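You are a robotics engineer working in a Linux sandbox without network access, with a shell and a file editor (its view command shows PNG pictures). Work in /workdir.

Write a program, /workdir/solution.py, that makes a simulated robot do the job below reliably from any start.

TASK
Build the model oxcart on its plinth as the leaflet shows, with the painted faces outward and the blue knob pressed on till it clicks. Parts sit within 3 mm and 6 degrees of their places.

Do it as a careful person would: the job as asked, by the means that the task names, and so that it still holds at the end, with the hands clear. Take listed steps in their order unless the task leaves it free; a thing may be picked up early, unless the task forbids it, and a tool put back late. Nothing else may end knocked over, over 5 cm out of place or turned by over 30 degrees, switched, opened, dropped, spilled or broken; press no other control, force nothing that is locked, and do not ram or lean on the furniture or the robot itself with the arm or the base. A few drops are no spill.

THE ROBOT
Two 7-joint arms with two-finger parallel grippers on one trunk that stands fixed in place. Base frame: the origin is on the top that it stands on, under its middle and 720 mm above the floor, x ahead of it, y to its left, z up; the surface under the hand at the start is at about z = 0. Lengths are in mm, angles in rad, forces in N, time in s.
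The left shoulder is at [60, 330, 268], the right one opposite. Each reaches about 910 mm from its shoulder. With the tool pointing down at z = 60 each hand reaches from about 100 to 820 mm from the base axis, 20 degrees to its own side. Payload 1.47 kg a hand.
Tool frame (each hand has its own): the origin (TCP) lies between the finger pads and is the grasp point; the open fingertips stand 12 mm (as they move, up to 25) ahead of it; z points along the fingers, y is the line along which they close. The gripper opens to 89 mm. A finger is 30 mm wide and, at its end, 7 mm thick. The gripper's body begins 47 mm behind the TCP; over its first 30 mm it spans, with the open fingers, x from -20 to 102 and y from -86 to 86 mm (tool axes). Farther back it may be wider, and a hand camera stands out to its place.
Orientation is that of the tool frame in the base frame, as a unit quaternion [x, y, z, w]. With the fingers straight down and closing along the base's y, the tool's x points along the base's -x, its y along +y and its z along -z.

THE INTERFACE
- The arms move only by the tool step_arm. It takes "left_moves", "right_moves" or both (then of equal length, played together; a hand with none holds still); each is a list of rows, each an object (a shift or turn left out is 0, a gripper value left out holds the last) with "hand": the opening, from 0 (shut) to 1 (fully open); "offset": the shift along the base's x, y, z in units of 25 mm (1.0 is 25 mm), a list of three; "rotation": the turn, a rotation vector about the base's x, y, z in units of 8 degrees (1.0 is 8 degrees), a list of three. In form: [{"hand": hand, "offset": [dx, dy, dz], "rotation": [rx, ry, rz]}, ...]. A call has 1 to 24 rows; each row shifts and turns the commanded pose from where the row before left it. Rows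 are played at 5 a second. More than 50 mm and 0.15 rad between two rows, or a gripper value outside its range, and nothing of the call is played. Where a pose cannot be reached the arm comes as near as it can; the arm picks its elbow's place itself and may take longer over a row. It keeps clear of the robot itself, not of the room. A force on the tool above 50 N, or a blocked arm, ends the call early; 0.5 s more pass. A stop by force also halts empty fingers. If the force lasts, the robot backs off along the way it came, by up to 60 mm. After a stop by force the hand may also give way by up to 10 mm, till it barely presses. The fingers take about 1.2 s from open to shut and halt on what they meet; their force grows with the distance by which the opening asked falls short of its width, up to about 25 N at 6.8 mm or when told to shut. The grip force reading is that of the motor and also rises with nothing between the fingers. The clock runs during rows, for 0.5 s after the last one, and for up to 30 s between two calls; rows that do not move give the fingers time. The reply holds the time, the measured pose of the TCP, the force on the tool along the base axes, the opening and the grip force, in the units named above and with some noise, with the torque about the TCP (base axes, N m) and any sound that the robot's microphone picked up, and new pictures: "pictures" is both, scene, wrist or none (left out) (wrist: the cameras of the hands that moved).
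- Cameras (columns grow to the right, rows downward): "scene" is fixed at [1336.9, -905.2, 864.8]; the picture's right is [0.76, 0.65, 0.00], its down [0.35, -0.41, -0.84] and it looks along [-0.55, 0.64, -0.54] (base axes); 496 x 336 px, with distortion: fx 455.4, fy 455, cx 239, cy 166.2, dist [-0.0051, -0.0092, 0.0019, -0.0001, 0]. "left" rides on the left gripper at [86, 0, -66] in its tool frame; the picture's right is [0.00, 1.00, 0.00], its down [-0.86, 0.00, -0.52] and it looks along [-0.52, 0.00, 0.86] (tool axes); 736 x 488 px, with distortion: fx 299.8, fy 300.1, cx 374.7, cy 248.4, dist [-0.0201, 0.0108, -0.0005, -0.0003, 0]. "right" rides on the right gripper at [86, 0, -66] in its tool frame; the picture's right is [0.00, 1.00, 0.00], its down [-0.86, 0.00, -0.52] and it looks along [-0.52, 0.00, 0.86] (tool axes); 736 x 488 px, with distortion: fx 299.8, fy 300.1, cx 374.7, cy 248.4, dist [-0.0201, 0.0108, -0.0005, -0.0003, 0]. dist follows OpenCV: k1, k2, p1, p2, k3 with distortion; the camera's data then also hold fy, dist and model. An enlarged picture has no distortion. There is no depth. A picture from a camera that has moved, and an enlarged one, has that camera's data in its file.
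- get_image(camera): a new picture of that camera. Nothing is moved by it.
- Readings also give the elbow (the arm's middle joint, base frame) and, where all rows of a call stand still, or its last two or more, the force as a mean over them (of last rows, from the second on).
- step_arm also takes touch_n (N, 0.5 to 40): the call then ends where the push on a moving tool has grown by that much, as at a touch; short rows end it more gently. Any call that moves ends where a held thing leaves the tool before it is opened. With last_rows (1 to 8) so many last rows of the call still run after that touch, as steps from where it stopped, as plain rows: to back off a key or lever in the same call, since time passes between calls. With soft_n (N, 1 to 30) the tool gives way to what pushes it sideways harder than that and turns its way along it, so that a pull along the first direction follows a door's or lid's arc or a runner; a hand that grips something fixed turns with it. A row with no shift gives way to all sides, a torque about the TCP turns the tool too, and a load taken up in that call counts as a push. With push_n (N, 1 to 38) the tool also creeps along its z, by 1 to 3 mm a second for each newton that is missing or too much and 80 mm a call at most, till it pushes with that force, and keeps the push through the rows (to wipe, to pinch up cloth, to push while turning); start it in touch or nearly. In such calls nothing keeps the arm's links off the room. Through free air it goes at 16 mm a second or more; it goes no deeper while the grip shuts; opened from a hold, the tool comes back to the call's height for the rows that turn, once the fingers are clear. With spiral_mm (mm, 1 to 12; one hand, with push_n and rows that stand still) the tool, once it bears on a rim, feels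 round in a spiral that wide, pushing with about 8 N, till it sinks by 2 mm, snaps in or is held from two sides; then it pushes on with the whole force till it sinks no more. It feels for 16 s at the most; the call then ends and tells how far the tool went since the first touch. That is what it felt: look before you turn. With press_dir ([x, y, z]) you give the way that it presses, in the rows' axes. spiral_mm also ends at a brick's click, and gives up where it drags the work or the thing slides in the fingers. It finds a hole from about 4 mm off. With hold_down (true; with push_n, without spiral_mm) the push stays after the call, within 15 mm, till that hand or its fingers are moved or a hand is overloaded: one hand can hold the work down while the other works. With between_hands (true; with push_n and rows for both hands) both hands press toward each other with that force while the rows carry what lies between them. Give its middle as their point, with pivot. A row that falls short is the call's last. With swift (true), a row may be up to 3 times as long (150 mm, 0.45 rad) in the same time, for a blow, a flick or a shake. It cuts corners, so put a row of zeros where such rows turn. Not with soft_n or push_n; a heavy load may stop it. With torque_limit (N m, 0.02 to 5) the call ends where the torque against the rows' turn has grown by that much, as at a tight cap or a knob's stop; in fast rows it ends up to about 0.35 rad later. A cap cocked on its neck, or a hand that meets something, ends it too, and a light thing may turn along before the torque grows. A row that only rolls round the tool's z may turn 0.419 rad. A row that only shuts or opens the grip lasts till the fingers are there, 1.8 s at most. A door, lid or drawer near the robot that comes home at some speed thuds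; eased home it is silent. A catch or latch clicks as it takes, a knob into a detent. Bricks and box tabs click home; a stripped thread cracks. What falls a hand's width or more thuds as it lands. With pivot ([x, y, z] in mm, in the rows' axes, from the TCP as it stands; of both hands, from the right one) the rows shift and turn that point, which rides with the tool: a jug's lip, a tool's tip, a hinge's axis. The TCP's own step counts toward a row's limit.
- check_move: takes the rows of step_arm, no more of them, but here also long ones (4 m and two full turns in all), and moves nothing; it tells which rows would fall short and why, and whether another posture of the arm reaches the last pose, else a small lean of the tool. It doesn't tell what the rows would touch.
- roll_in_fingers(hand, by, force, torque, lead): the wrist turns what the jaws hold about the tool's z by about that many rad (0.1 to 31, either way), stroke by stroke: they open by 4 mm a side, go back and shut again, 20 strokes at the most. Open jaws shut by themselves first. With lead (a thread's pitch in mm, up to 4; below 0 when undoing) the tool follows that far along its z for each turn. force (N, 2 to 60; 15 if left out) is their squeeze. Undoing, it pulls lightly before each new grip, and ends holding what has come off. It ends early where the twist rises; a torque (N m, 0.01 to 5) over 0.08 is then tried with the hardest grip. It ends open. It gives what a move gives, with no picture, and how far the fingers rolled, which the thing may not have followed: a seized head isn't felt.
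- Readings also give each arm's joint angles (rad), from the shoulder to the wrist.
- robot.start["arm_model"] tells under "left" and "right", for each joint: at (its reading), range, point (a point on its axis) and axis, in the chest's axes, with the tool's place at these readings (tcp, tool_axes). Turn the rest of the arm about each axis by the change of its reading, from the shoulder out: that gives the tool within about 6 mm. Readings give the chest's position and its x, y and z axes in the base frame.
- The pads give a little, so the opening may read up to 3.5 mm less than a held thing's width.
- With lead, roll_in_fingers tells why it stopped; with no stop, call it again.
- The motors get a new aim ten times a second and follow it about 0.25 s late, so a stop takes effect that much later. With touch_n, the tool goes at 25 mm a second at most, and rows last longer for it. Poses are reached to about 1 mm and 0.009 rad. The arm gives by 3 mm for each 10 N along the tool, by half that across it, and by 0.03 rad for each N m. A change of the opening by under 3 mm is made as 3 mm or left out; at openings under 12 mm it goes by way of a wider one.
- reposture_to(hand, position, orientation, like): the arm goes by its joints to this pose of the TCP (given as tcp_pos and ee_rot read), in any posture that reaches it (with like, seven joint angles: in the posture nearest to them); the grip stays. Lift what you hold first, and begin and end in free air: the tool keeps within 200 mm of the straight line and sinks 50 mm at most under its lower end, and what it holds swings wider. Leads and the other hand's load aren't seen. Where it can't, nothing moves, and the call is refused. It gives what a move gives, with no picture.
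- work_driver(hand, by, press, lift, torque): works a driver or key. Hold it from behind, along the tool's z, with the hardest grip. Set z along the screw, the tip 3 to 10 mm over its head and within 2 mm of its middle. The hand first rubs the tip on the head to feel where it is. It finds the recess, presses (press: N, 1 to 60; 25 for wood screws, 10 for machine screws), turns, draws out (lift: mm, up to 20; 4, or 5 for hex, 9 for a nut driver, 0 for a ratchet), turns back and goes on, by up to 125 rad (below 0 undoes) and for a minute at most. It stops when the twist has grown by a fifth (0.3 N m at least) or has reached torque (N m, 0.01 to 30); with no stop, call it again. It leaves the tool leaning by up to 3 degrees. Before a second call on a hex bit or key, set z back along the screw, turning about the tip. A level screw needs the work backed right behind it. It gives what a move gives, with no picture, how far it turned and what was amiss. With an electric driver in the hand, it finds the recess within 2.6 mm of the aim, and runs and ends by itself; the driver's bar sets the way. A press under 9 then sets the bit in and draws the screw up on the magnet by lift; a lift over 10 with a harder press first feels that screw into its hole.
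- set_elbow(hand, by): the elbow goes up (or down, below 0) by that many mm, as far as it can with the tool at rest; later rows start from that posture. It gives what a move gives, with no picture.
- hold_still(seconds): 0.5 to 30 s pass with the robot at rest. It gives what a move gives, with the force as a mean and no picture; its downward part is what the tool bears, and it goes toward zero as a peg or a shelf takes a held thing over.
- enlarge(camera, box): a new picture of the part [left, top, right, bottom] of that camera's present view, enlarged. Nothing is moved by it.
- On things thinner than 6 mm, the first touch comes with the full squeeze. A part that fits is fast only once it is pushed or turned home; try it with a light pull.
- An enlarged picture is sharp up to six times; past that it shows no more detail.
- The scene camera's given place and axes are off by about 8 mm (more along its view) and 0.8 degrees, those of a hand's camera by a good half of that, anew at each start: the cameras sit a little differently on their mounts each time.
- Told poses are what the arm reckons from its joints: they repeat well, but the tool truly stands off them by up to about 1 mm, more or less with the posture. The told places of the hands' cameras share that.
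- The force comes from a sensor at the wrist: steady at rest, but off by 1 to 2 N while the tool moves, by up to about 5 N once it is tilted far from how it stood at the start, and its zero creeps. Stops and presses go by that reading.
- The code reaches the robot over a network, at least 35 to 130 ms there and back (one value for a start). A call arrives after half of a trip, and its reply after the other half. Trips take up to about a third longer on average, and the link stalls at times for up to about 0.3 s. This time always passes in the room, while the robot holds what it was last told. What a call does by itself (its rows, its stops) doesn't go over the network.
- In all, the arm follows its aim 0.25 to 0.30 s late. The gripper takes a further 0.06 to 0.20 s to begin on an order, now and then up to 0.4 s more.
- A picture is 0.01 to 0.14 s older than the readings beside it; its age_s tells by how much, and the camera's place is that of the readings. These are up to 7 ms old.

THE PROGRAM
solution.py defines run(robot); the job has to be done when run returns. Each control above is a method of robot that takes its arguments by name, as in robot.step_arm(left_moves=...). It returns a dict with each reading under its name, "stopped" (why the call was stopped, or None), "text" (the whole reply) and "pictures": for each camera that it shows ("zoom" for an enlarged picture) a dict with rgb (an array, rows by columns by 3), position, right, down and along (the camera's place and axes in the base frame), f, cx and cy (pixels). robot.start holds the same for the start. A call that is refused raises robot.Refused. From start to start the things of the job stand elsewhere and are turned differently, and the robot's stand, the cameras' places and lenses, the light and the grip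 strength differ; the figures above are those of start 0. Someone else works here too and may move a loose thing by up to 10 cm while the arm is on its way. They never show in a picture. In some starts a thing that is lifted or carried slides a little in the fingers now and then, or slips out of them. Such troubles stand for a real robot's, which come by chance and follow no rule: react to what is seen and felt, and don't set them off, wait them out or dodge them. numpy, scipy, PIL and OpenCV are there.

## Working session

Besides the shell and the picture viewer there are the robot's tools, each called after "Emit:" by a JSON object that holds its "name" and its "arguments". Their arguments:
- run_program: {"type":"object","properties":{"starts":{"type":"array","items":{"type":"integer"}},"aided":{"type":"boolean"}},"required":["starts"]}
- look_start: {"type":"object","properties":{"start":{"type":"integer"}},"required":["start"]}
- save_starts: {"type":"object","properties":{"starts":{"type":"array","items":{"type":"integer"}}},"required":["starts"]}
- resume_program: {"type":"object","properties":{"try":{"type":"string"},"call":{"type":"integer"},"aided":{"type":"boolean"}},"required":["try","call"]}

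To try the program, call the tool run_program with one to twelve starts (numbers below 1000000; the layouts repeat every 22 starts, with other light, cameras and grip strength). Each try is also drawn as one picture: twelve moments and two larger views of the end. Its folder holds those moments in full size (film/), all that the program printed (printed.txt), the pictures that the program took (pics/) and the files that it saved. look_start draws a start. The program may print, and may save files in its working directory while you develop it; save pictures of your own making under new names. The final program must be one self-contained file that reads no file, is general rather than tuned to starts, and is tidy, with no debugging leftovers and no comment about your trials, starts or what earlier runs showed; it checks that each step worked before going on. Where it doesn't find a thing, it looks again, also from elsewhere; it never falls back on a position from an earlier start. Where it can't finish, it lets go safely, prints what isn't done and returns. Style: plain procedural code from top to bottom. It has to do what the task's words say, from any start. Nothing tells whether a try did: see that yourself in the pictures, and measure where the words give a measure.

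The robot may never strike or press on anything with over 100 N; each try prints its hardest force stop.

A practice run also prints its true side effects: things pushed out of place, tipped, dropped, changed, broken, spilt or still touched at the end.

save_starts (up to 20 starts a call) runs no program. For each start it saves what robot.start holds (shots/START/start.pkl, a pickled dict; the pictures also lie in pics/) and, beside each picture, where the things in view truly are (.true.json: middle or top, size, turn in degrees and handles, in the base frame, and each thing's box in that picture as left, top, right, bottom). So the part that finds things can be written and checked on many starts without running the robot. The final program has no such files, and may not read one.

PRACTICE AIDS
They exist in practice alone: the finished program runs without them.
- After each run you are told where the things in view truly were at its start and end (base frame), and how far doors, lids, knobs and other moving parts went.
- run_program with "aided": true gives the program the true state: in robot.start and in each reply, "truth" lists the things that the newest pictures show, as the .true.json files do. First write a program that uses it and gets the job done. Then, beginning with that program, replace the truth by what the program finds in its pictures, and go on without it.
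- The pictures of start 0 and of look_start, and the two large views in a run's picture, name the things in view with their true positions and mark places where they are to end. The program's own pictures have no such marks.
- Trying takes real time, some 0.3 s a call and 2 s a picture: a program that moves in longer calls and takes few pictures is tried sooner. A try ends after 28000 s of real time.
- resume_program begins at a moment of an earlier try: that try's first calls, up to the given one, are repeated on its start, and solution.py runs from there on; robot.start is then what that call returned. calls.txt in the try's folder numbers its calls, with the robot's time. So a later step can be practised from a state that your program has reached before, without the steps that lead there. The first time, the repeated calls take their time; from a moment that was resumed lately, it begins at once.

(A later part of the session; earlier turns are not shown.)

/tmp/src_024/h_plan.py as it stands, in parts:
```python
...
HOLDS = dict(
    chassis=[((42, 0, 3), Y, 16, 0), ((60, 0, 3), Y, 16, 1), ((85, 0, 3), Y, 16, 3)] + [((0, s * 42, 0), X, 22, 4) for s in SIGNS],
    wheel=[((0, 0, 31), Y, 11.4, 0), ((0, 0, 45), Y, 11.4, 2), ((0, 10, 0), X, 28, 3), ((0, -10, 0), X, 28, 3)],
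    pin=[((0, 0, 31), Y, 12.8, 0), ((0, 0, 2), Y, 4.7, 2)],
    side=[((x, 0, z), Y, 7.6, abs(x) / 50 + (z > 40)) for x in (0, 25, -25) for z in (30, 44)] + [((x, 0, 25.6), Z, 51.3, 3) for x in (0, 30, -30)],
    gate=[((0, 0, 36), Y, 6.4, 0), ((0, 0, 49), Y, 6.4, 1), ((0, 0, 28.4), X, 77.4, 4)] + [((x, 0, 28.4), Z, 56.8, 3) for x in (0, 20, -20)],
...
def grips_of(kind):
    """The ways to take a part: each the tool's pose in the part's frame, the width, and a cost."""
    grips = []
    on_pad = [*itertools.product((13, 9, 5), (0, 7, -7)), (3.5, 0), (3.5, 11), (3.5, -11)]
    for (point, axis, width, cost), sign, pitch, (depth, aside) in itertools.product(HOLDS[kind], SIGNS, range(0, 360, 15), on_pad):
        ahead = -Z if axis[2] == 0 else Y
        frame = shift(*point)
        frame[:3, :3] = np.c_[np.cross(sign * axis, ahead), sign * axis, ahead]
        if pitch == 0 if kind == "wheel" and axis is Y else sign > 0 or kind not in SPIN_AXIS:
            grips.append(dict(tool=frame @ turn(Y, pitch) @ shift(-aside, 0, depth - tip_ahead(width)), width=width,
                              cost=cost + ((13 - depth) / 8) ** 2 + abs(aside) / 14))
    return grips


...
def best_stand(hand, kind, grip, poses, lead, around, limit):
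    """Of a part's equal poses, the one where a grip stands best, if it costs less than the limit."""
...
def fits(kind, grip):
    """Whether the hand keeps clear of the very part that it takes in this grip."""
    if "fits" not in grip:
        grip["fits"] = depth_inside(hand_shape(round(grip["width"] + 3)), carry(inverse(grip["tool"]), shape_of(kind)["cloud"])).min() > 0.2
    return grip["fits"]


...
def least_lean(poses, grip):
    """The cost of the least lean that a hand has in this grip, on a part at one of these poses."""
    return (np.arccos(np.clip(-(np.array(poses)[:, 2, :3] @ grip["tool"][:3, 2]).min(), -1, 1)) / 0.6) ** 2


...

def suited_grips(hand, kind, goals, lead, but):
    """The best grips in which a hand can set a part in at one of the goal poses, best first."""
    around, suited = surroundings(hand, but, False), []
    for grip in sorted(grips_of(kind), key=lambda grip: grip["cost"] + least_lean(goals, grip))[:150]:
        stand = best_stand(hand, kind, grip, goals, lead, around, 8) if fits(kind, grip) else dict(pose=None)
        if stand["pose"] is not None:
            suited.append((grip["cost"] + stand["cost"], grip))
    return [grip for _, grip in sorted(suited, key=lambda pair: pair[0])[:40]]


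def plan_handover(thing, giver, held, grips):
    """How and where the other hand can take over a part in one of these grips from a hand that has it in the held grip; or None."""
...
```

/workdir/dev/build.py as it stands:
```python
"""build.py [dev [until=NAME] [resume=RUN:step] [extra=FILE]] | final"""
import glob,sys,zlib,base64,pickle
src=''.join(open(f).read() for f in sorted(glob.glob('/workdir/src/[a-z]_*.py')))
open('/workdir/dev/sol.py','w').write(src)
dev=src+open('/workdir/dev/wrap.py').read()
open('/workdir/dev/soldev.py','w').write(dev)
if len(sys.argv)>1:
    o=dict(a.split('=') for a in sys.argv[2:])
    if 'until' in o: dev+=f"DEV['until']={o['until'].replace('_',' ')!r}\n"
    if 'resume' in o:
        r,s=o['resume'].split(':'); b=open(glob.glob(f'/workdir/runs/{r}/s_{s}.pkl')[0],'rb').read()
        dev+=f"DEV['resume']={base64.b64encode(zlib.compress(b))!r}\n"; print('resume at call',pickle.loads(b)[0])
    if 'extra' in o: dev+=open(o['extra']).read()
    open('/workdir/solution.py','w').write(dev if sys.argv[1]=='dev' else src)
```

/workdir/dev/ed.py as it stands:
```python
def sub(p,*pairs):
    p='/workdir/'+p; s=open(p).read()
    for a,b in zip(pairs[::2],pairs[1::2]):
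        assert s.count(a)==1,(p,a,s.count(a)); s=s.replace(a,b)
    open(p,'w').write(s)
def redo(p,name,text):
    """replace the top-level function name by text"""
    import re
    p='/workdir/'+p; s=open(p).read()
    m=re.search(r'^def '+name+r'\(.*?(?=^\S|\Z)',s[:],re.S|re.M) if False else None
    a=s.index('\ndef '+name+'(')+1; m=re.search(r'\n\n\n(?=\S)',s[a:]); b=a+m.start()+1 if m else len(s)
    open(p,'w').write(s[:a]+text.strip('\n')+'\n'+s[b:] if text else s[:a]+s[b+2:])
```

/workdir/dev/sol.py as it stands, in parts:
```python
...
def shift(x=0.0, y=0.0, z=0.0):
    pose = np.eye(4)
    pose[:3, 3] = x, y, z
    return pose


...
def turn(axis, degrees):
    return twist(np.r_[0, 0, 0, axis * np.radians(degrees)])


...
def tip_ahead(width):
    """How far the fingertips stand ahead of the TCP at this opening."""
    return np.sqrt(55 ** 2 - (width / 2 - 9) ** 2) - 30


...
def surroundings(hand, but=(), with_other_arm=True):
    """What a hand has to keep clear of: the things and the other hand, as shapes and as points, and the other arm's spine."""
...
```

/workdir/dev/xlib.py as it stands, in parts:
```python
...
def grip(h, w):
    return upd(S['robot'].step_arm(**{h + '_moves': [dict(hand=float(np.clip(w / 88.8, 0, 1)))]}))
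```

```bash
cd /workdir/dev; cat drop.py t24.py; ls /tmp/drop | head -50; cat ed.py
```

```text
"""drop.py seed n [steps...]: planning after a part has come to lie anywhere"""
from dry import *
import signal
seed,n=int(sys.argv[1]),int(sys.argv[2]); names=[a.replace('_',' ') for a in sys.argv[3:]] or ['chassis','left wheel','right wheel','left pin','right pin','left side','right side','front gate','rear gate','front sack','rear sack','front bar','rear bar','yoke','knob']
for i in range(seed,seed+n):
    rng=np.random.default_rng(i); name=names[i%len(names)]; k=name.split()[-1]; lay=rng.choice([2,3,5,6,9,10,14,19])
    start(f"/tmp/dry/{lay}/s_{name.replace(' ','_')}.pkl",out=f'/tmp/drop/{i}')
    t=loose_parts(k)[0]; step=steps_left()[0]; a,b=centre_of(t),(pose_of(STATE['built'][step[1]])@step[2])[:3,3]
    if name.split()[0] in('left','front'): STATE['things']=[o for o in STATE['things'] if o is t or not among(o,loose_parts(k))]
    while True:
        spot=(a+(b-a)*rng.uniform(0,1))[:2]+rng.normal(0,35,2); r=rng.integers(len(rests_of(k)))
        P=shift(*spot,ground_level(spot))@turn(Z,rng.uniform(0,360))@rests_of(k)[r]
        c=carry(P,shape_of(k)['cloud'])+0.7*Z
        if spot[0]<695 and all(depth_inside(shape_of(o['kind']),carry(inverse(pose_of(o)),c)).min()>0 and depth_inside(shape_of(k),carry(inverse(shift(0,0,.7)@P)@pose_of(o),shape_of(o['kind'])['cloud'])).min()>0 for o in STATE['things'] if o is not t): break
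    seat(t,None,P,FREE); save(f'/tmp/drop/{i}/s.pkl'); end='FAIL'
    for attempt in range(3):
        try:
            if attempt: S.recover()
            S.build(*step); end='OK'; break
        except Trouble as e:
            if 'cannot be gripped' in str(e): break
    rel=(inverse(pose_of(STATE['built']['plinth']))@P)[:3,3].round()
    DEV['troubles']=[x.split(':')[1][:22] for x in DEV['troubles']]
    report(f'{i} L{lay} {name} rest{r} {rel}',end)
from dry import *
import collections
for i in sys.argv[1:]:
    start(f'/tmp/drop/{i}/s.pkl',out='/tmp/x'); name,par,place=steps_left()[0]; k=name.split()[-1]; t=loose_parts(k)[0]; P=pose_of(STATE['built'][par])@place
    goals,lead=equal_poses(k,P),P[:3,:3]@ENTRY[k]+15*Z
    t0=time.process_time(); tk={h:suited_grips(other(h),k,goals,lead,[t]) for h in HANDS}
    print(i,name,brief(pose_of(t)),'takers',{h:collections.Counter(tuple((g['tool'][:3,3]/12).round().astype(int).tolist()) for g in v).most_common(5) for h,v in tk.items()},'%.0fs'%(time.process_time()-t0))
    starts=np.array(equal_poses(k,pose_of(t))); ok=[]
    for g in grips_of(k):
        if least_lean(starts,g)<4.5 and fits(k,g):
            for h in HANDS:
                s=best_stand(h,k,g,starts,way_off(t),surroundings(h,[t],False),25)
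                if s['pose'] is not None: ok.append((s['cost']+g['cost'],h,g))
    ok.sort(key=lambda o:o[0]); print(len(ok),'%.0fs'%(time.process_time()-t0))
    for c,h,g in ok[:5]:
        t1=time.process_time(); print('  ',round(c,1),h,g['tool'][:3,3].round(),g['tool'][:3,2].round(1),g['width'],bool(plan_handover(t,h,g,tk[h])),'%.1fs'%(time.process_time()-t1))
0
1
10
11
12
13
14
15
16
17
18
19
2
20
21
22
23
24
25
26
27
28
29
3
4
5
6
7
8
9
def sub(p,*pairs):
    p='/workdir/'+p; s=open(p).read()
    for a,b in zip(pairs[::2],pairs[1::2]):
        assert s.count(a)==1,(p,a,s.count(a)); s=s.replace(a,b)
    open(p,'w').write(s)
def redo(p,name,text):
    """replace the top-level function name by text"""
    import re
    p='/workdir/'+p; s=open(p).read()
    m=re.search(r'^def '+name+r'\(.*?(?=^\S|\Z)',s[:],re.S|re.M) if False else None
    a=s.index('\ndef '+name+'(')+1; m=re.search(r'\n\n\n(?=\S)',s[a:]); b=a+m.start()+1 if m else len(s)
    open(p,'w').write(s[:a]+text.strip('\n')+'\n'+s[b:] if text else s[:a]+s[b+2:])
```

```bash
cd /workdir/src; cat f_arm.py
```

```text
# ---------------------------------------------------------------- moving the arms

WIDEST = 88.8
CELL = 3.5
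DOWN = turn(X, 180)


class Trouble(Exception):
    """Something went otherwise than planned; the text says what."""


class NoWay(Trouble):
    """A hand cannot get to a place; nothing has moved."""


def call(control, **arguments):
    """Uses one of the robot's controls and notes how the hands then stand."""
    try:
        reply = getattr(STATE["robot"], control)(**arguments)
    except STATE["robot"].Refused as refusal:
        raise Trouble(f"{control} was refused ({refusal})") from refusal
    note_readings(reply)
    STATE["heard"] += str(reply.get("heard") or "")
    return reply


def note_readings(reply):
    for hand in HANDS:
        if hand + "_tcp_pos" in reply:
            told = shift(*reply[hand + "_tcp_pos"])
            told[:3, :3] = Rotation.from_quat(reply[hand + "_ee_rot"]).as_matrix()
            STATE["stances"][hand] = dict(told=told, width=reply[hand + "_width"], error=STATE["errors"][hand],
                                          angles=np.array(reply[hand + "_joint angles"]),
                                          force=np.array(reply.get(hand + "_mean force", reply[hand + "_ft_force"])))


def tool(hand):
    return tool_pose(STATE["stances"][hand])


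def other(hand):
    return HANDS[hand == "left"]


def held_by(hand):
    return [thing for thing in STATE["things"] if thing["parent"] == hand]


def apart(first, second):
    """The distance (mm) and the angle (degrees) between two poses."""
    step = untwist(inverse(first) @ second)
    return np.linalg.norm(step[:3]), np.degrees(np.linalg.norm(step[3:]))


def between(start, goal, share):
    """The pose that lies so far along the straight way from one pose to another."""
    return start @ twist(share * untwist(inverse(start) @ goal))


def arm_at(hand, angles):
    """The tool's pose at these joint angles, with each joint's axis and a point on it."""
    model = STATE["arms"][hand]
    pose, axes, points = STATE["chest"], [], []
    for axis, point, angle in zip(unit(np.array(model["axis"])), np.array(model["point"]), angles - model["at"]):
        axes.append(pose[:3, :3] @ axis)
        points.append(carry(pose, point))
        link = twist(np.r_[0, 0, 0, axis * angle])
        link[:3, 3] = point - link[:3, :3] @ point
        pose = pose @ link
    end = shift(*model["tcp"])
    end[:3, :3] = np.transpose(model["tool_axes"])
    return pose @ end, np.array(axes), np.array(points)


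def angles_for(hand, goal, like=None):
    """Joint angles that put the tool at a pose, with the elbow up or like the given ones; None where there are none."""
    model = STATE["arms"][hand]
    wrist = goal[:3, 3] - 200 * goal[:3, 2] - carry(STATE["chest"], np.array(model["point"][0]))
    if np.linalg.norm(wrist) > 730:
        return None
    angles = np.array([np.arctan2(wrist[1], wrist[0]) * model["axis"][0][2], 0.2, 0, 1.5, 0, 1.2, 0]) if like is None else like.copy()
    if like is None:
        pose, axes, _ = arm_at(hand, angles)
        angles[6] = axes[6] @ pose[:3, 2] * np.arctan2(goal[:3, 0] @ pose[:3, 1], goal[:3, 0] @ pose[:3, 0])
    free = [0, 1, 3, 4, 5, 6]
    for _ in range(30):
        pose, axes, points = arm_at(hand, angles)
        error = np.r_[(goal - pose)[:3, 3] / 300, cv2.Rodrigues(goal[:3, :3] @ pose[:3, :3].T)[0][:, 0]]
        if np.linalg.norm(error) < 2e-3:
            angles[6] = angles[6] if like is not None else (angles[6] + np.pi) % (2 * np.pi) - np.pi
            return angles if joint_room(hand, angles) > 0.03 else None
        rates = np.c_[np.cross(axes, pose[:3, 3] - points) / 300, axes][free].T
        change = np.linalg.solve(rates.T @ rates + 1e-3 * np.eye(6), rates.T @ error)
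        angles[free] += change / max(1, np.abs(change).max() / 0.4)
    return None


def joint_room(hand, angles):
    lowest, highest = np.transpose(STATE["arms"][hand]["range"])
    return min((angles - lowest).min(), (highest - angles).min())


def strain(hand, angles):
    """The cost of a posture: near a joint's end, with a straight wrist, or at full stretch."""
    if angles is None:
        return np.inf
    joints = arm_at(hand, angles)[2]
    excess = ((0.3 - joint_room(hand, angles)) / 0.15, (0.3 - abs(angles[5])) / 0.2, (np.linalg.norm(joints[4] - joints[0]) - 610) / 20)
    return (np.maximum(excess, 0) ** 2).sum()


def arm_spine(hand, angles):
    """Points along the middle of an arm, from its foot to its flange."""
    joints = arm_at(hand, angles)[2]
    joints = np.r_[[joints[0] * (1, 1, 0)], joints]
    return np.concatenate([np.linspace(a, b, int(np.linalg.norm(b - a) / 50) + 2)[1:] for a, b in zip(joints, joints[1:])])


def surroundings(hand, but=(), with_other_arm=True):
    """What a hand has to keep clear of: the things and the other hand, as shapes and as points, and the other arm's spine."""
    things = [thing for thing in STATE["things"] if thing["parent"] != hand and not among(thing, but)
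              and (thing["kind"] == "plinth" or not thing.get("lost"))]
    stance = STATE["stances"][other(hand)]
    shapes = [(shape_of(thing["kind"]), pose_of(thing)) for thing in things] + [(hand_shape(round(stance["width"])), tool_pose(stance))] * with_other_arm
    return dict(shapes=shapes, cloud=np.concatenate([carry(pose, shape["cloud"]) for shape, pose in shapes]),
                spine=arm_spine(other(hand), stance["angles"])[:None if with_other_arm else 6])


def gap_to(cloud, shape, pose, enough):
    """How far a shape at a pose stays from these points and from the table; at most enough."""
    corners = carry(pose, shape["corners"])
    near = cloud[((cloud > corners.min(0) - enough) & (cloud < corners.max(0) + enough)).all(1)]
    near = carry(inverse(pose), near)
    near = near[((near > shape["corners"].min(0) - enough) & (near < shape["corners"].max(0) + enough)).all(1)]
    return min(enough, corners[:, 2].min(), depth_inside(shape, near).min(initial=enough))


def arm_gap(hand, angles, around):
    """How far an arm's links and its hand stay from the other arm, and its links from all else."""
    spine, pose = arm_spine(hand, angles), arm_at(hand, angles)[0]
    body = np.r_[spine, carry(pose, np.array([(0, 0, -100), (0, 0, -40), (60, 0, -90)]))]
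    tall = around["cloud"][around["cloud"][:, 2] > spine[10:, 2].min() - 100][::3]
    return min(cdist(body, around["spine"]).min() - 100, spine[10:, 2].min() - 60, cdist(spine[10:], tall).min(initial=1e3) - 55)


def loads_of(hand):
    """The shapes of a hand and of what it holds, with their poses in the tool frame."""
    return ([(hand_shape(round(STATE["stances"][hand]["width"])), np.eye(4))]
            + [(shape_of(thing["kind"]), inverse(tool(hand)) @ pose_of(thing)) for thing in held_by(hand)])


def load_gap(hand, pose, around, enough):
    """How far a hand and what it holds would stay from all else, with the tool at this pose."""
    return min(gap_to(around["cloud"], shape, pose @ place, enough) for shape, place in loads_of(hand))


def aim_of(hand):
    """Where a hand has been told to be. It rests within a millimetre of that, unless something holds it back."""
    return STATE["aims"][hand] @ twist(STATE["errors"][hand]["step"])


def rows_between(starts, ends, pace):
    """For each hand the rows, equally many, that take it straight from one pose to another by pace mm a row at most."""
    steps = {hand: np.r_[(ends[hand] - starts[hand])[:3, 3] / 25, np.degrees(untwist(ends[hand] @ inverse(starts[hand]))[3:]) / 8] for hand in ends}
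    count = int(max(max(np.linalg.norm(step[:3]) * 25 / pace, np.linalg.norm(step[3:]) * 1.2) for step in steps.values())) + 1
    return {hand: [dict(offset=list(step[:3] / count), rotation=list(step[3:] / count))] * count for hand, step in steps.items()}


def play(rows, **options):
    """Plays the hands' rows. Returns why it was stopped, or None."""
    for first in range(0, max(map(len, rows.values())), 24):
        stopped = call("step_arm", **{hand + "_moves": own[first:first + 24] for hand, own in rows.items()}, **options)["stopped"]
        if stopped:
            STATE["aims"].update({hand: STATE["stances"][hand]["told"] for hand in rows})
            return stopped
    return None


def move(goals, pace=30.0, **options):
    """Moves hands straight to poses. Returns why it was stopped, or None."""
    starts = dict(STATE["aims"])
    ends = {hand: goal @ inverse(twist(STATE["errors"][hand]["step"])) for hand, goal in goals.items()}
    STATE["aims"].update(ends)
    stopped = play(rows_between(starts, ends, pace), **options)
    for hand in ends if "row's line" in (stopped or "") else ():
        way, done = (ends[hand] - starts[hand])[:3, 3], (STATE["aims"][hand] - starts[hand])[:3, 3]
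        STATE["aims"][hand] = between(starts[hand], ends[hand], done @ way / (way @ way + 1e-6))
    return stopped


def go(hand, goal, pace=30.0):
    """Moves a hand straight to a pose through free air. Unless it is rising fast, it halts at a touch."""
    for _ in range(2):
        rising = pace > 12 and goal[2, 3] > tool(hand)[2, 3] + 5
        stopped = move({hand: goal}, pace, **{} if rising else dict(touch_n=12))
        if stopped:
            raise Trouble(f"the {hand} hand was {stopped}")
        if max(apart(tool(hand), goal)) < 2.5:
            return
        STATE["aims"][hand] = STATE["stances"][hand]["told"]
    if max(apart(tool(hand), goal)) > 6:
        raise Trouble(f"the {hand} hand does not reach its place")


def set_width(hand, width):
    """Opens or shuts a gripper. Returns the opening that it then has."""
    if abs(STATE["stances"][hand]["width"] - width) > 1.5:
        call("step_arm", **{hand + "_moves": [dict(hand=float(min(width / WIDEST, 1)))]})
        call("hold_still", seconds=0.5)
    return STATE["stances"][hand]["width"]


def leg_is_clear(hand, start, goal, around, margin):
    """Whether the straight way between two poses keeps the margin, or at least as clear as its ends do."""
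    distance, angle = apart(start, goal)
    gaps = [load_gap(hand, between(start, goal, share), around, margin) for share in np.linspace(0, 1, int(distance / 12 + angle / 6) + 2)]
    return min(gaps) >= min(gaps[0], gaps[-1]) - 1


def swing_is_clear(hand, first, last, around):
    """Whether an arm keeps well clear of everything while its joints turn from one posture to another."""
    for angles in np.linspace(first, last, int(np.abs((last - first) * (25, 25, 10, 20, 10, 10, 5)).max()) + 2):
        if load_gap(hand, arm_at(hand, angles)[0], around, 18) < 18 or arm_gap(hand, angles, around) < 0:
            return False
    return True


def way_up(hand, pose, like, level, aside, around):
    """A pose in free air over the given one, where the hand and its load clear this level, with its joint angles; or None."""
    lowest = load_gap(hand, shift(0, -pose[1, 3], 0) @ pose, dict(cloud=np.zeros((0, 3))), 500)
    raised = shift(*aside, max(level - lowest, 0)) @ pose
    angles = angles_for(hand, raised, like)
    if angles is not None and swing_is_clear(hand, angles, angles, around) and leg_is_clear(hand, pose, raised, around, 6 if any(aside) else 12):
        return raised, angles
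    return None


def way_on(hand, angles, around):
    """Some pose, with its joint angles, to which an arm can swing from this posture; or None."""
    dice, rest = STATE["dice"], angles_for(hand, rest_pose(hand))
    further = (angles + dice.random() * (rest - angles) * (dice.random(7) < 0.6) + dice.normal(0, 0.15, 7)) * (1, 1, 0, 1, 1, 1, 1)
    pose = arm_at(hand, further)[0]
    return (pose, further) if strain(hand, further) < 1 and pose[0, 3] > 280 and swing_is_clear(hand, angles, further, around) else None


def swing(hand, pose, angles):
    """Turns an arm by its joints to a pose."""
    STATE["errors"][hand] = dict(step=np.zeros(6), slack=STANCE_SLACK)
    reply = call("reposture_to", hand=hand, position=list(pose[:3, 3]), like=list(angles),
                 orientation=list(Rotation.from_matrix(pose[:3, :3]).as_quat()))
    STATE["aims"][hand] = STATE["stances"][hand]["told"] if reply["stopped"] else pose
    if reply["stopped"]:
        raise Trouble(f"the {hand} arm was {reply['stopped']}")


def route(hand, goal, around):
    """A clear way to a pose, sought from both of its ends: the poses and postures between which the arm swings, or None."""
    dice, trees, ends = STATE["dice"], ([], []), ((tool(hand), STATE["stances"][hand]["angles"]), (goal, None))
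    for attempt, side in itertools.product(range(150), (0, 1)):
        if attempt < 6 or attempt % 3 == 0 or not trees[side]:
            aside = dice.normal(0, 45, 2) * (attempt >= 6)
            path = [way_up(hand, *ends[side], (100, 150, 200, 270, 50, 350, 120)[attempt % 7], aside, around)]
        else:
            path = trees[side][dice.integers(len(trees[side]))]
            path = path + [way_on(hand, path[-1][1], around)]
        if path[-1] and not any(np.allclose(path[-1][0], known[-1][0]) for known in trees[side]):
            trees[side].append(path)
            for facing in sorted(trees[1 - side], key=lambda known: np.abs(known[-1][1] - path[-1][1])[:6].sum())[:4]:
                if swing_is_clear(hand, path[-1][1], facing[-1][1], around):
                    return (path + facing[::-1])[::1 - 2 * side]
    return None


def cells_of(points):
    """The cells of the height map over which these points lie."""
    return tuple(np.moveaxis(np.clip(points[..., :2] / CELL + 300, 0, 599).astype(np.int32), -1, 0))


def height_map(hand):
    """How high the things stand on each cell of the table, but for what this hand holds."""
    heights, tops = np.zeros((600, 600), np.float32), []
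    for shape, pose in surroundings(hand, (), False)["shapes"]:
        tops += [carry(pose, solid["corners"]) for solid in shape["solids"]]
    for corners in sorted(tops, key=lambda corners: corners[:, 2].max()):
        cv2.fillConvexPoly(heights, cv2.convexHull(np.c_[cells_of(corners)[::-1]]), float(corners[:, 2].max()))
    return heights


def low_route(hand, goal, around):
    """Poses along the straight way to a pose, only so high that the hand and its load clear what stands there; or None."""
    start, angles, last = tool(hand), STATE["stances"][hand]["angles"], angles_for(hand, goal)
    if last is None:
        return None
    cloud, heights = surroundings(hand, (), False)["cloud"], np.zeros((600, 600), np.float32)
    np.maximum.at(heights, cells_of(cloud), cloud[:, 2])
    heights = cv2.dilate(heights, cv2.getStructuringElement(cv2.MORPH_ELLIPSE, (13, 13))) + 20
    load, poses, levels = np.concatenate([carry(place, shape["cloud"]) for shape, place in loads_of(hand)]), [], [start[2, 3]]
    for share in np.linspace(0, 1, int(max(apart(start, goal)[0] / 14, np.abs(last - angles).max() / 0.1)) + 2):
        poses.append(arm_at(hand, angles + share * (last - angles))[0])
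        poses[-1][:3, 3] = (start + share * (goal - start))[:3, 3] * (1, 1, 0)
        points = carry(poses[-1], load)
        levels.append((heights[cells_of(points)] - points[:, 2]).max())
    levels = np.max([levels[:-1], levels[1:], levels[2:] + [goal[2, 3]]], axis=0)
    levels = np.minimum(np.maximum.accumulate(levels), np.maximum.accumulate(levels[::-1])[::-1])
    poses = [shift(0, 0, level) @ pose for level, pose in zip(levels, poses)]
    for pose in poses:
        angles = angles_for(hand, pose, angles)
        if angles is None or arm_gap(hand, angles, around) < 0 or load_gap(hand, pose, around, 3) < 3:
            return None
    return poses if leg_is_clear(hand, start, poses[0], around, 8) and leg_is_clear(hand, poses[-1], goal, around, 8) else None


def follow(hand, poses):
    """Carries what a hand holds steadily along these poses."""
    legs = zip([STATE["aims"][hand]] + poses, poses)
    STATE["errors"][hand], STATE["aims"][hand] = dict(step=np.zeros(6), slack=STANCE_SLACK), poses[-1]
    stopped = play({hand: [row for start, end in legs for row in rows_between({hand: start}, {hand: end}, 15)[hand]]})
    if stopped:
        raise Trouble(f"the {hand} hand was {stopped}")


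def travel(hand, goal):
    """Takes a hand through free air to a pose: straight where that is near and clear, else up, across and down. Parts are carried low."""
    around, (distance, angle) = surroundings(hand), apart(tool(hand), goal)
    if load_gap(hand, goal, around, 1) < 0:
        raise NoWay(f"there is no room for the {hand} hand")
    if (distance < 180 and angle < 30 and angles_for(hand, goal, STATE["stances"][hand]["angles"]) is not None
            and leg_is_clear(hand, tool(hand), goal, around, 12)):
        return go(hand, goal, 12 if held_by(hand) else 30)
    poses = held_by(hand) and low_route(hand, goal, around)
    if poses:
        follow(hand, poses)
        return go(hand, goal, 12)
    stops = route(hand, goal, around)
    if stops is None:
        raise NoWay(f"there is no clear way for the {hand} hand")
    if apart(tool(hand), stops[0][0])[0] > 1:
        go(hand, stops[0][0])
    for pose, angles in stops[1:]:
        swing(hand, pose, angles)
    if apart(stops[-1][0], goal)[0] > 0.5:
        go(hand, goal)


def rest_pose(hand):
    side = 1 if hand == "left" else -1
    return shift(330, side * 480, 300) @ turn(Z, -side * 90) @ DOWN


def park(hand):
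    """Takes a hand out of the other's way, to its own side. If the other one hems it in, that one goes first."""
    if apart(tool(hand), rest_pose(hand))[0] > 30:
        try:
            travel(hand, rest_pose(hand))
        except NoWay:
            for each in (other(hand), hand):
                travel(each, rest_pose(each))
```

```bash
cd /workdir/dev; cat > /tmp/e.py <<'EOF'
from ed import *
sub('src/h_plan.py',
"grips.append(dict(tool=frame @ turn(Y, pitch) @ shift(-aside, 0, depth - tip_ahead(width)), width=width,",
"grips.append(dict(tool=frame @ turn(Y, pitch) @ shift(-aside, 0, depth - tip_ahead(width)), width=width, point=point,",
"for x in (0, 25, -25) for z in (30, 44)]","for x in (0, 30, -30) for z in (30, 44)]",
"abs(x) / 50 + (z > 40)","abs(x) / 60 + (z > 40)")
redo('src/h_plan.py','suited_grips','''
def suited_grips(hand, kind, goals, lead, but):
    """Some good grips at each hold in which a hand can set a part in at one of the goal poses, best first."""
    around, suited = surroundings(hand, but, False), []
    ranked = sorted(grips_of(kind), key=lambda grip: grip["cost"] + least_lean(goals, grip))
    for point, *_ in HOLDS[kind]:
        grips = itertools.islice((grip for grip in ranked if grip["point"] == point and least_lean(goals, grip) < 4.5 and fits(kind, grip)), 40)
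        costs = [(grip["cost"] + best_stand(hand, kind, grip, goals, lead, around, 8)["cost"], grip) for grip in grips]
        suited += sorted([(cost, grip) for cost, grip in costs if cost < grip["cost"] + 8], key=lambda pair: pair[0])[:12]
    return [grip for _, grip in sorted(suited, key=lambda pair: pair[0])]
''')
EOF
PYTHONPATH=. python /tmp/e.py; python build.py; ./py t24.py 6 21
```

```text
6 right side [409.4 201.   17.5  85.7  90. ] takers {'left': [((2, 0, 4), 12), ((-2, 0, 4), 12), ((2, 0, 5), 8), ((-2, 0, 5), 8), ((0, 0, 5), 8)], 'right': [((2, 0, 4), 12), ((-2, 0, 4), 12), ((2, 0, 5), 8), ((-2, 0, 5), 8), ((0, 0, 5), 8)]} 12s
217 24s
   4.0 left [ 0. 17. 26.] [-0. -1.  0.] 51.3 False 0.0s
   4.0 left [-0. 17. 26.] [ 0. -1.  0.] 51.3 False 0.0s
   4.1 left [30. 17. 26.] [-0. -1.  0.] 51.3 True 0.1s
   4.1 left [30. 17. 26.] [ 0. -1.  0.] 51.3 True 0.1s
   4.4 left [ 0. 19. 26.] [-0. -1.  0.] 51.3 False 0.0s
21 right side [467.5 245.3  17.9 -81.8  90. ] takers {'left': [((2, 0, 4), 12), ((-2, 0, 4), 12), ((2, 0, 5), 8), ((-2, 0, 5), 8), ((0, 0, 5), 8)], 'right': [((2, 0, 4), 12), ((-2, 0, 4), 12), ((2, 0, 5), 8), ((-2, 0, 5), 8), ((0, 0, 5), 8)]} 9s
246 21s
   4.0 left [-30.  17.  26.] [-0. -1.  0.] 51.3 True 0.0s
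   4.0 left [-30.  17.  26.] [ 0. -1.  0.] 51.3 True 0.1s
   4.0 left [30. 17. 26.] [-0. -1.  0.] 51.3 True 0.0s
   4.0 left [30. 17. 26.] [ 0. -1.  0.] 51.3 True 0.1s
   4.0 left [ 0. 17. 26.] [-0. -1.  0.] 51.3 False 0.0s
```

```bash
cd /workdir/dev; cat > /tmp/e.py <<'EOF'
from ed import *
sub('src/h_plan.py',"    for point, *_ in HOLDS[kind]:\n","    for point in {hold[0] for hold in HOLDS[kind]}:\n")
EOF
PYTHONPATH=. python /tmp/e.py; python build.py dev; (./py drop.py 6 1 & ./py drop.py 21 1; wait); cat wrap.py; cat build.py
```

```text
6 L6 right side rest0 [-41. 273.  17.] OK calls 44 cpu 22 side:l4 side>r2 | |
21 L5 right side rest0 [ 11. 304.  18.] OK calls 43 cpu 22 side:l4 side>r2 | |


# ================================================================ dev wrapper
import pickle, time, zlib, base64, traceback, os
np.set_printoptions(precision=2, suppress=True, linewidth=200)
DEV = dict(n=0, replies=[], t0=time.process_time(), draw=True, out='.', truth={})
def log(*a):
    DEV.setdefault('f', None)
    if DEV['f'] is None: DEV['f'] = open(DEV['out'] + '/log.txt', 'w')
    print(*a, file=DEV['f'], flush=True)
def deg(s): return np.array(s) * [1, 1, 1, 57.3, 57.3, 57.3]
def brief(P): return np.r_[P[:3, 3], np.degrees(np.arctan2(P[1, 0], P[0, 0])), np.degrees(np.arccos(np.clip(abs(P[2, 2]), 0, 1)))].round(1)
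def short(s): return 'TOUCH' if 'changed by as much' in s else s[:150]
_call = call
def call(control, **kw):
    r = _call(control, **kw); DEV['n'] += 1
    DEV['replies'].append((control, {k: ({c: {a: b for a, b in p.items() if a != 'rgb'} for c, p in v.items()} if k == 'pictures' and v else v) for k, v in r.items()}))
    for t in r.get('truth') or []: DEV['truth'][t['name'], DEV['n']] = t
    if control in ('step_arm', 'reposture_to', 'hold_still'):
        hs = [h for h in HANDS if h + '_moves' in kw or kw.get('hand') == h] or DEV.get('last', HANDS); DEV['last'] = hs
        s = ' '.join(f"{h[0]}{brief(tool(h))} w{STATE['stances'][h]['width']:.1f} F{STATE['stances'][h]['force'].round(1)}" for h in hs)
        rows = kw.get(hs[0] + '_moves', [])
        log(f"   {DEV['n']} {control[:4]}{len(rows) or ''}", *[f'{k}={v}' for k, v in kw.items() if k.endswith(('_n', '_mm'))], s, short(r['stopped'] or ''), *[l for l in r['text'].split('\n') if any(w in l.lower() for w in ('sound', 'heard', 'click', 'thud', 'microph'))])
    return r
_make_view = make_view
def make_view(*a):
    v = _make_view(*a); v['n'] = DEV['n']; return v
def overlay(v, things, tag=''):
    if not DEV['draw']: return
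    im = np.clip(v['rgb'] * 1.15, 0, 255).astype(np.uint8)
    for t in things:
        line = seen_outline(t, v)
        if line is None: continue
        for p in project(v, inverse(camera_pose(v)) @ pose_of(t, v['stances']), line['points']):
            cv2.circle(im, tuple((p * 16).round().astype(int)), 10, (0, 255, 0) if isinstance(t['parent'], str) else (0, 255, 255), -1, cv2.LINE_AA, 4)
    cv2.putText(im, f"{v['n']} {tag}", (3, 15), 0, 0.55, (255, 255, 0)); cv2.imwrite(f"{DEV['out']}/o{v['n']:04d}.jpg", im[..., ::-1], [1, 88])
_refit = refit
def refit(views, things, *a):
    before = [pose_of(t) for t in things]
    _refit(views, things, *a)
    for v in views: overlay(v, things, DEV.get('step', ''))
    log('  fit', [v['n'] for v in views], *[f"{t['kind']}{deg(untwist(inverse(b) @ pose_of(t))).round(1)}{np.array(agreement(t, views))}" for t, b in zip(things, before) if t is things[-1] or t is things[0] or t is DEV.get('target')])
_search = search
def search(kind, views, *a):
    f = _search(kind, views, *a); log(' search', kind, len(views), *[f'{s:.2f}{brief(pose_of(t)).round()}' for s, t in f[:3]], 'cpu %.0f' % (time.process_time() - DEV['t0']))
    return f
_take = take
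def take(plan):
    DEV['target'] = plan['thing']
    log(' take', plan['thing']['kind'], 'HANDOVER' * ('meeting' in plan), plan['hand'], brief(pose_of(plan['thing'])), 'tool', brief(pose_of(plan['thing']) @ plan['tool']), 'cost %.2f' % plan['cost'], 'open', plan['opening'], 'cpu %.0f' % (time.process_time() - DEV['t0']))
    return _take(plan)
_confirm = confirm
def confirm(name, thing, views):
    before = deg(thing['step'])
    try: return _confirm(name, thing, views)
    finally: log(' confirm', name, before, deg(thing['step']), np.array(agreement(thing, views)))
_inspect = inspect
def inspect():
    snapshot('inspect%d' % DEV['n']); n = DEV['n']; global refit
    def spy(views, things, *a):
        keep(views, things, *a)
        for k, t in STATE['built'].items(): log(' inspect', k, deg(t['step']).round(1), np.array(agreement(t, views)))
    keep, refit = refit, spy
    try: return _inspect()
    finally: refit = keep
_pk = press_knob
def press_knob():
    log('== press', DEV['n']); snapshot('press'); return _pk()
_put_down = put_down
def put_down(hand):
    log(' put_down', held_by(hand)[0]['kind']); DEV.setdefault('troubles', []).append(f"{DEV['n']}:put {held_by(hand)[0]['kind']}"); return _put_down(hand)
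_push_home = push_home
def push_home(hand, kind, goal, way, spiral):
    log('  before', np.r_[np.cross(way, (tool(hand) - goal)[:3, 3]), deg(untwist(inverse(goal) @ tool(hand)))[3:]].round(1))
    left = _push_home(hand, kind, goal, way, spiral)
    log('  after', np.r_[np.cross(way, (tool(hand) - goal)[:3, 3]), deg(untwist(inverse(goal) @ tool(hand)))[3:]].round(1), 'left %.1f' % left); return left
def _init(self, *a):
    Exception.__init__(self, *a); log(' TROUBLE', DEV['n'], str(a[0])[:150])
    if 'no clear way' in a[0] and 'go_and_see' in ''.join(traceback.format_stack()): return
    if 'nowhere' in a[0]: DEV['nowhere'] = DEV.get('nowhere', 0) + 1
    if DEV.get('nowhere', 0) > 1: raise SystemExit
    len(DEV.get('troubles', [])) < 12 and snapshot('t%d' % DEV['n']); DEV.setdefault('troubles', []).append(f"{DEV['n']}:{str(a[0])[4:40]}")
Trouble.__init__ = _init
def snapshot(name):
    pickle.dump((DEV['n'], {k: v for k, v in STATE.items() if k != 'robot'}), open(f"{DEV['out']}/s_{name.replace(' ', '_')}.pkl", 'wb'))
_build = build
def build(name, *a):
    if name == DEV.get('until') or len(DEV.get('troubles', [])) > 16: raise SystemExit
    if DEV.get('step') != name: snapshot(name)
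    DEV['step'] = name; log('==', name, 'call', DEV['n'], 'cpu %.0f' % (time.process_time() - DEV['t0']))
    return _build(name, *a)
_begin = begin
def begin(robot):
    if 'resume' in DEV: STATE['robot'] = robot
    else: _begin(robot)
_survey = survey
def survey():
    if 'resume' in DEV:
        DEV['n'], state = pickle.loads(zlib.decompress(base64.b64decode(DEV['resume']))); STATE.update(state); return
    _survey()
    log(' table', brief(pose_of(STATE['tables'])), ' mounts', *[deg(STATE['mounts'][h]['step']) for h in HANDS])
_run = run
def run(robot):
    try: _run(robot)
    except SystemExit: pass
    except Exception: log(traceback.format_exc()); print(traceback.format_exc()[-600:])
    finally:
        snapshot('end')
        pickle.dump((DEV['n'] - len(DEV['replies']), {k: v for k, v in robot.start.items() if k != 'pictures'}, DEV['replies'], DEV.get('resume')), open(DEV['out'] + '/replies.pkl', 'wb'))
        print('built', len(STATE['built']) - 1, 'calls', DEV['n'], 'cpu %.0f' % (time.process_time() - DEV['t0']), *DEV.get('troubles', [])[:5], sep=' ')
"""build.py [dev [until=NAME] [resume=RUN:step] [extra=FILE]] | final"""
import glob,sys,zlib,base64,pickle
src=''.join(open(f).read() for f in sorted(glob.glob('/workdir/src/[a-z]_*.py')))
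open('/workdir/dev/sol.py','w').write(src)
dev=src+open('/workdir/dev/wrap.py').read()
open('/workdir/dev/soldev.py','w').write(dev)
if len(sys.argv)>1:
    o=dict(a.split('=') for a in sys.argv[2:])
    if 'until' in o: dev+=f"DEV['until']={o['until'].replace('_',' ')!r}\n"
    if 'resume' in o:
        r,s=o['resume'].split(':'); b=open(glob.glob(f'/workdir/runs/{r}/s_{s}.pkl')[0],'rb').read()
        dev+=f"DEV['resume']={base64.b64encode(zlib.compress(b))!r}\n"; print('resume at call',pickle.loads(b)[0])
    if 'extra' in o: dev+=open(o['extra']).read()
    open('/workdir/solution.py','w').write(dev if sys.argv[1]=='dev' else src)
```

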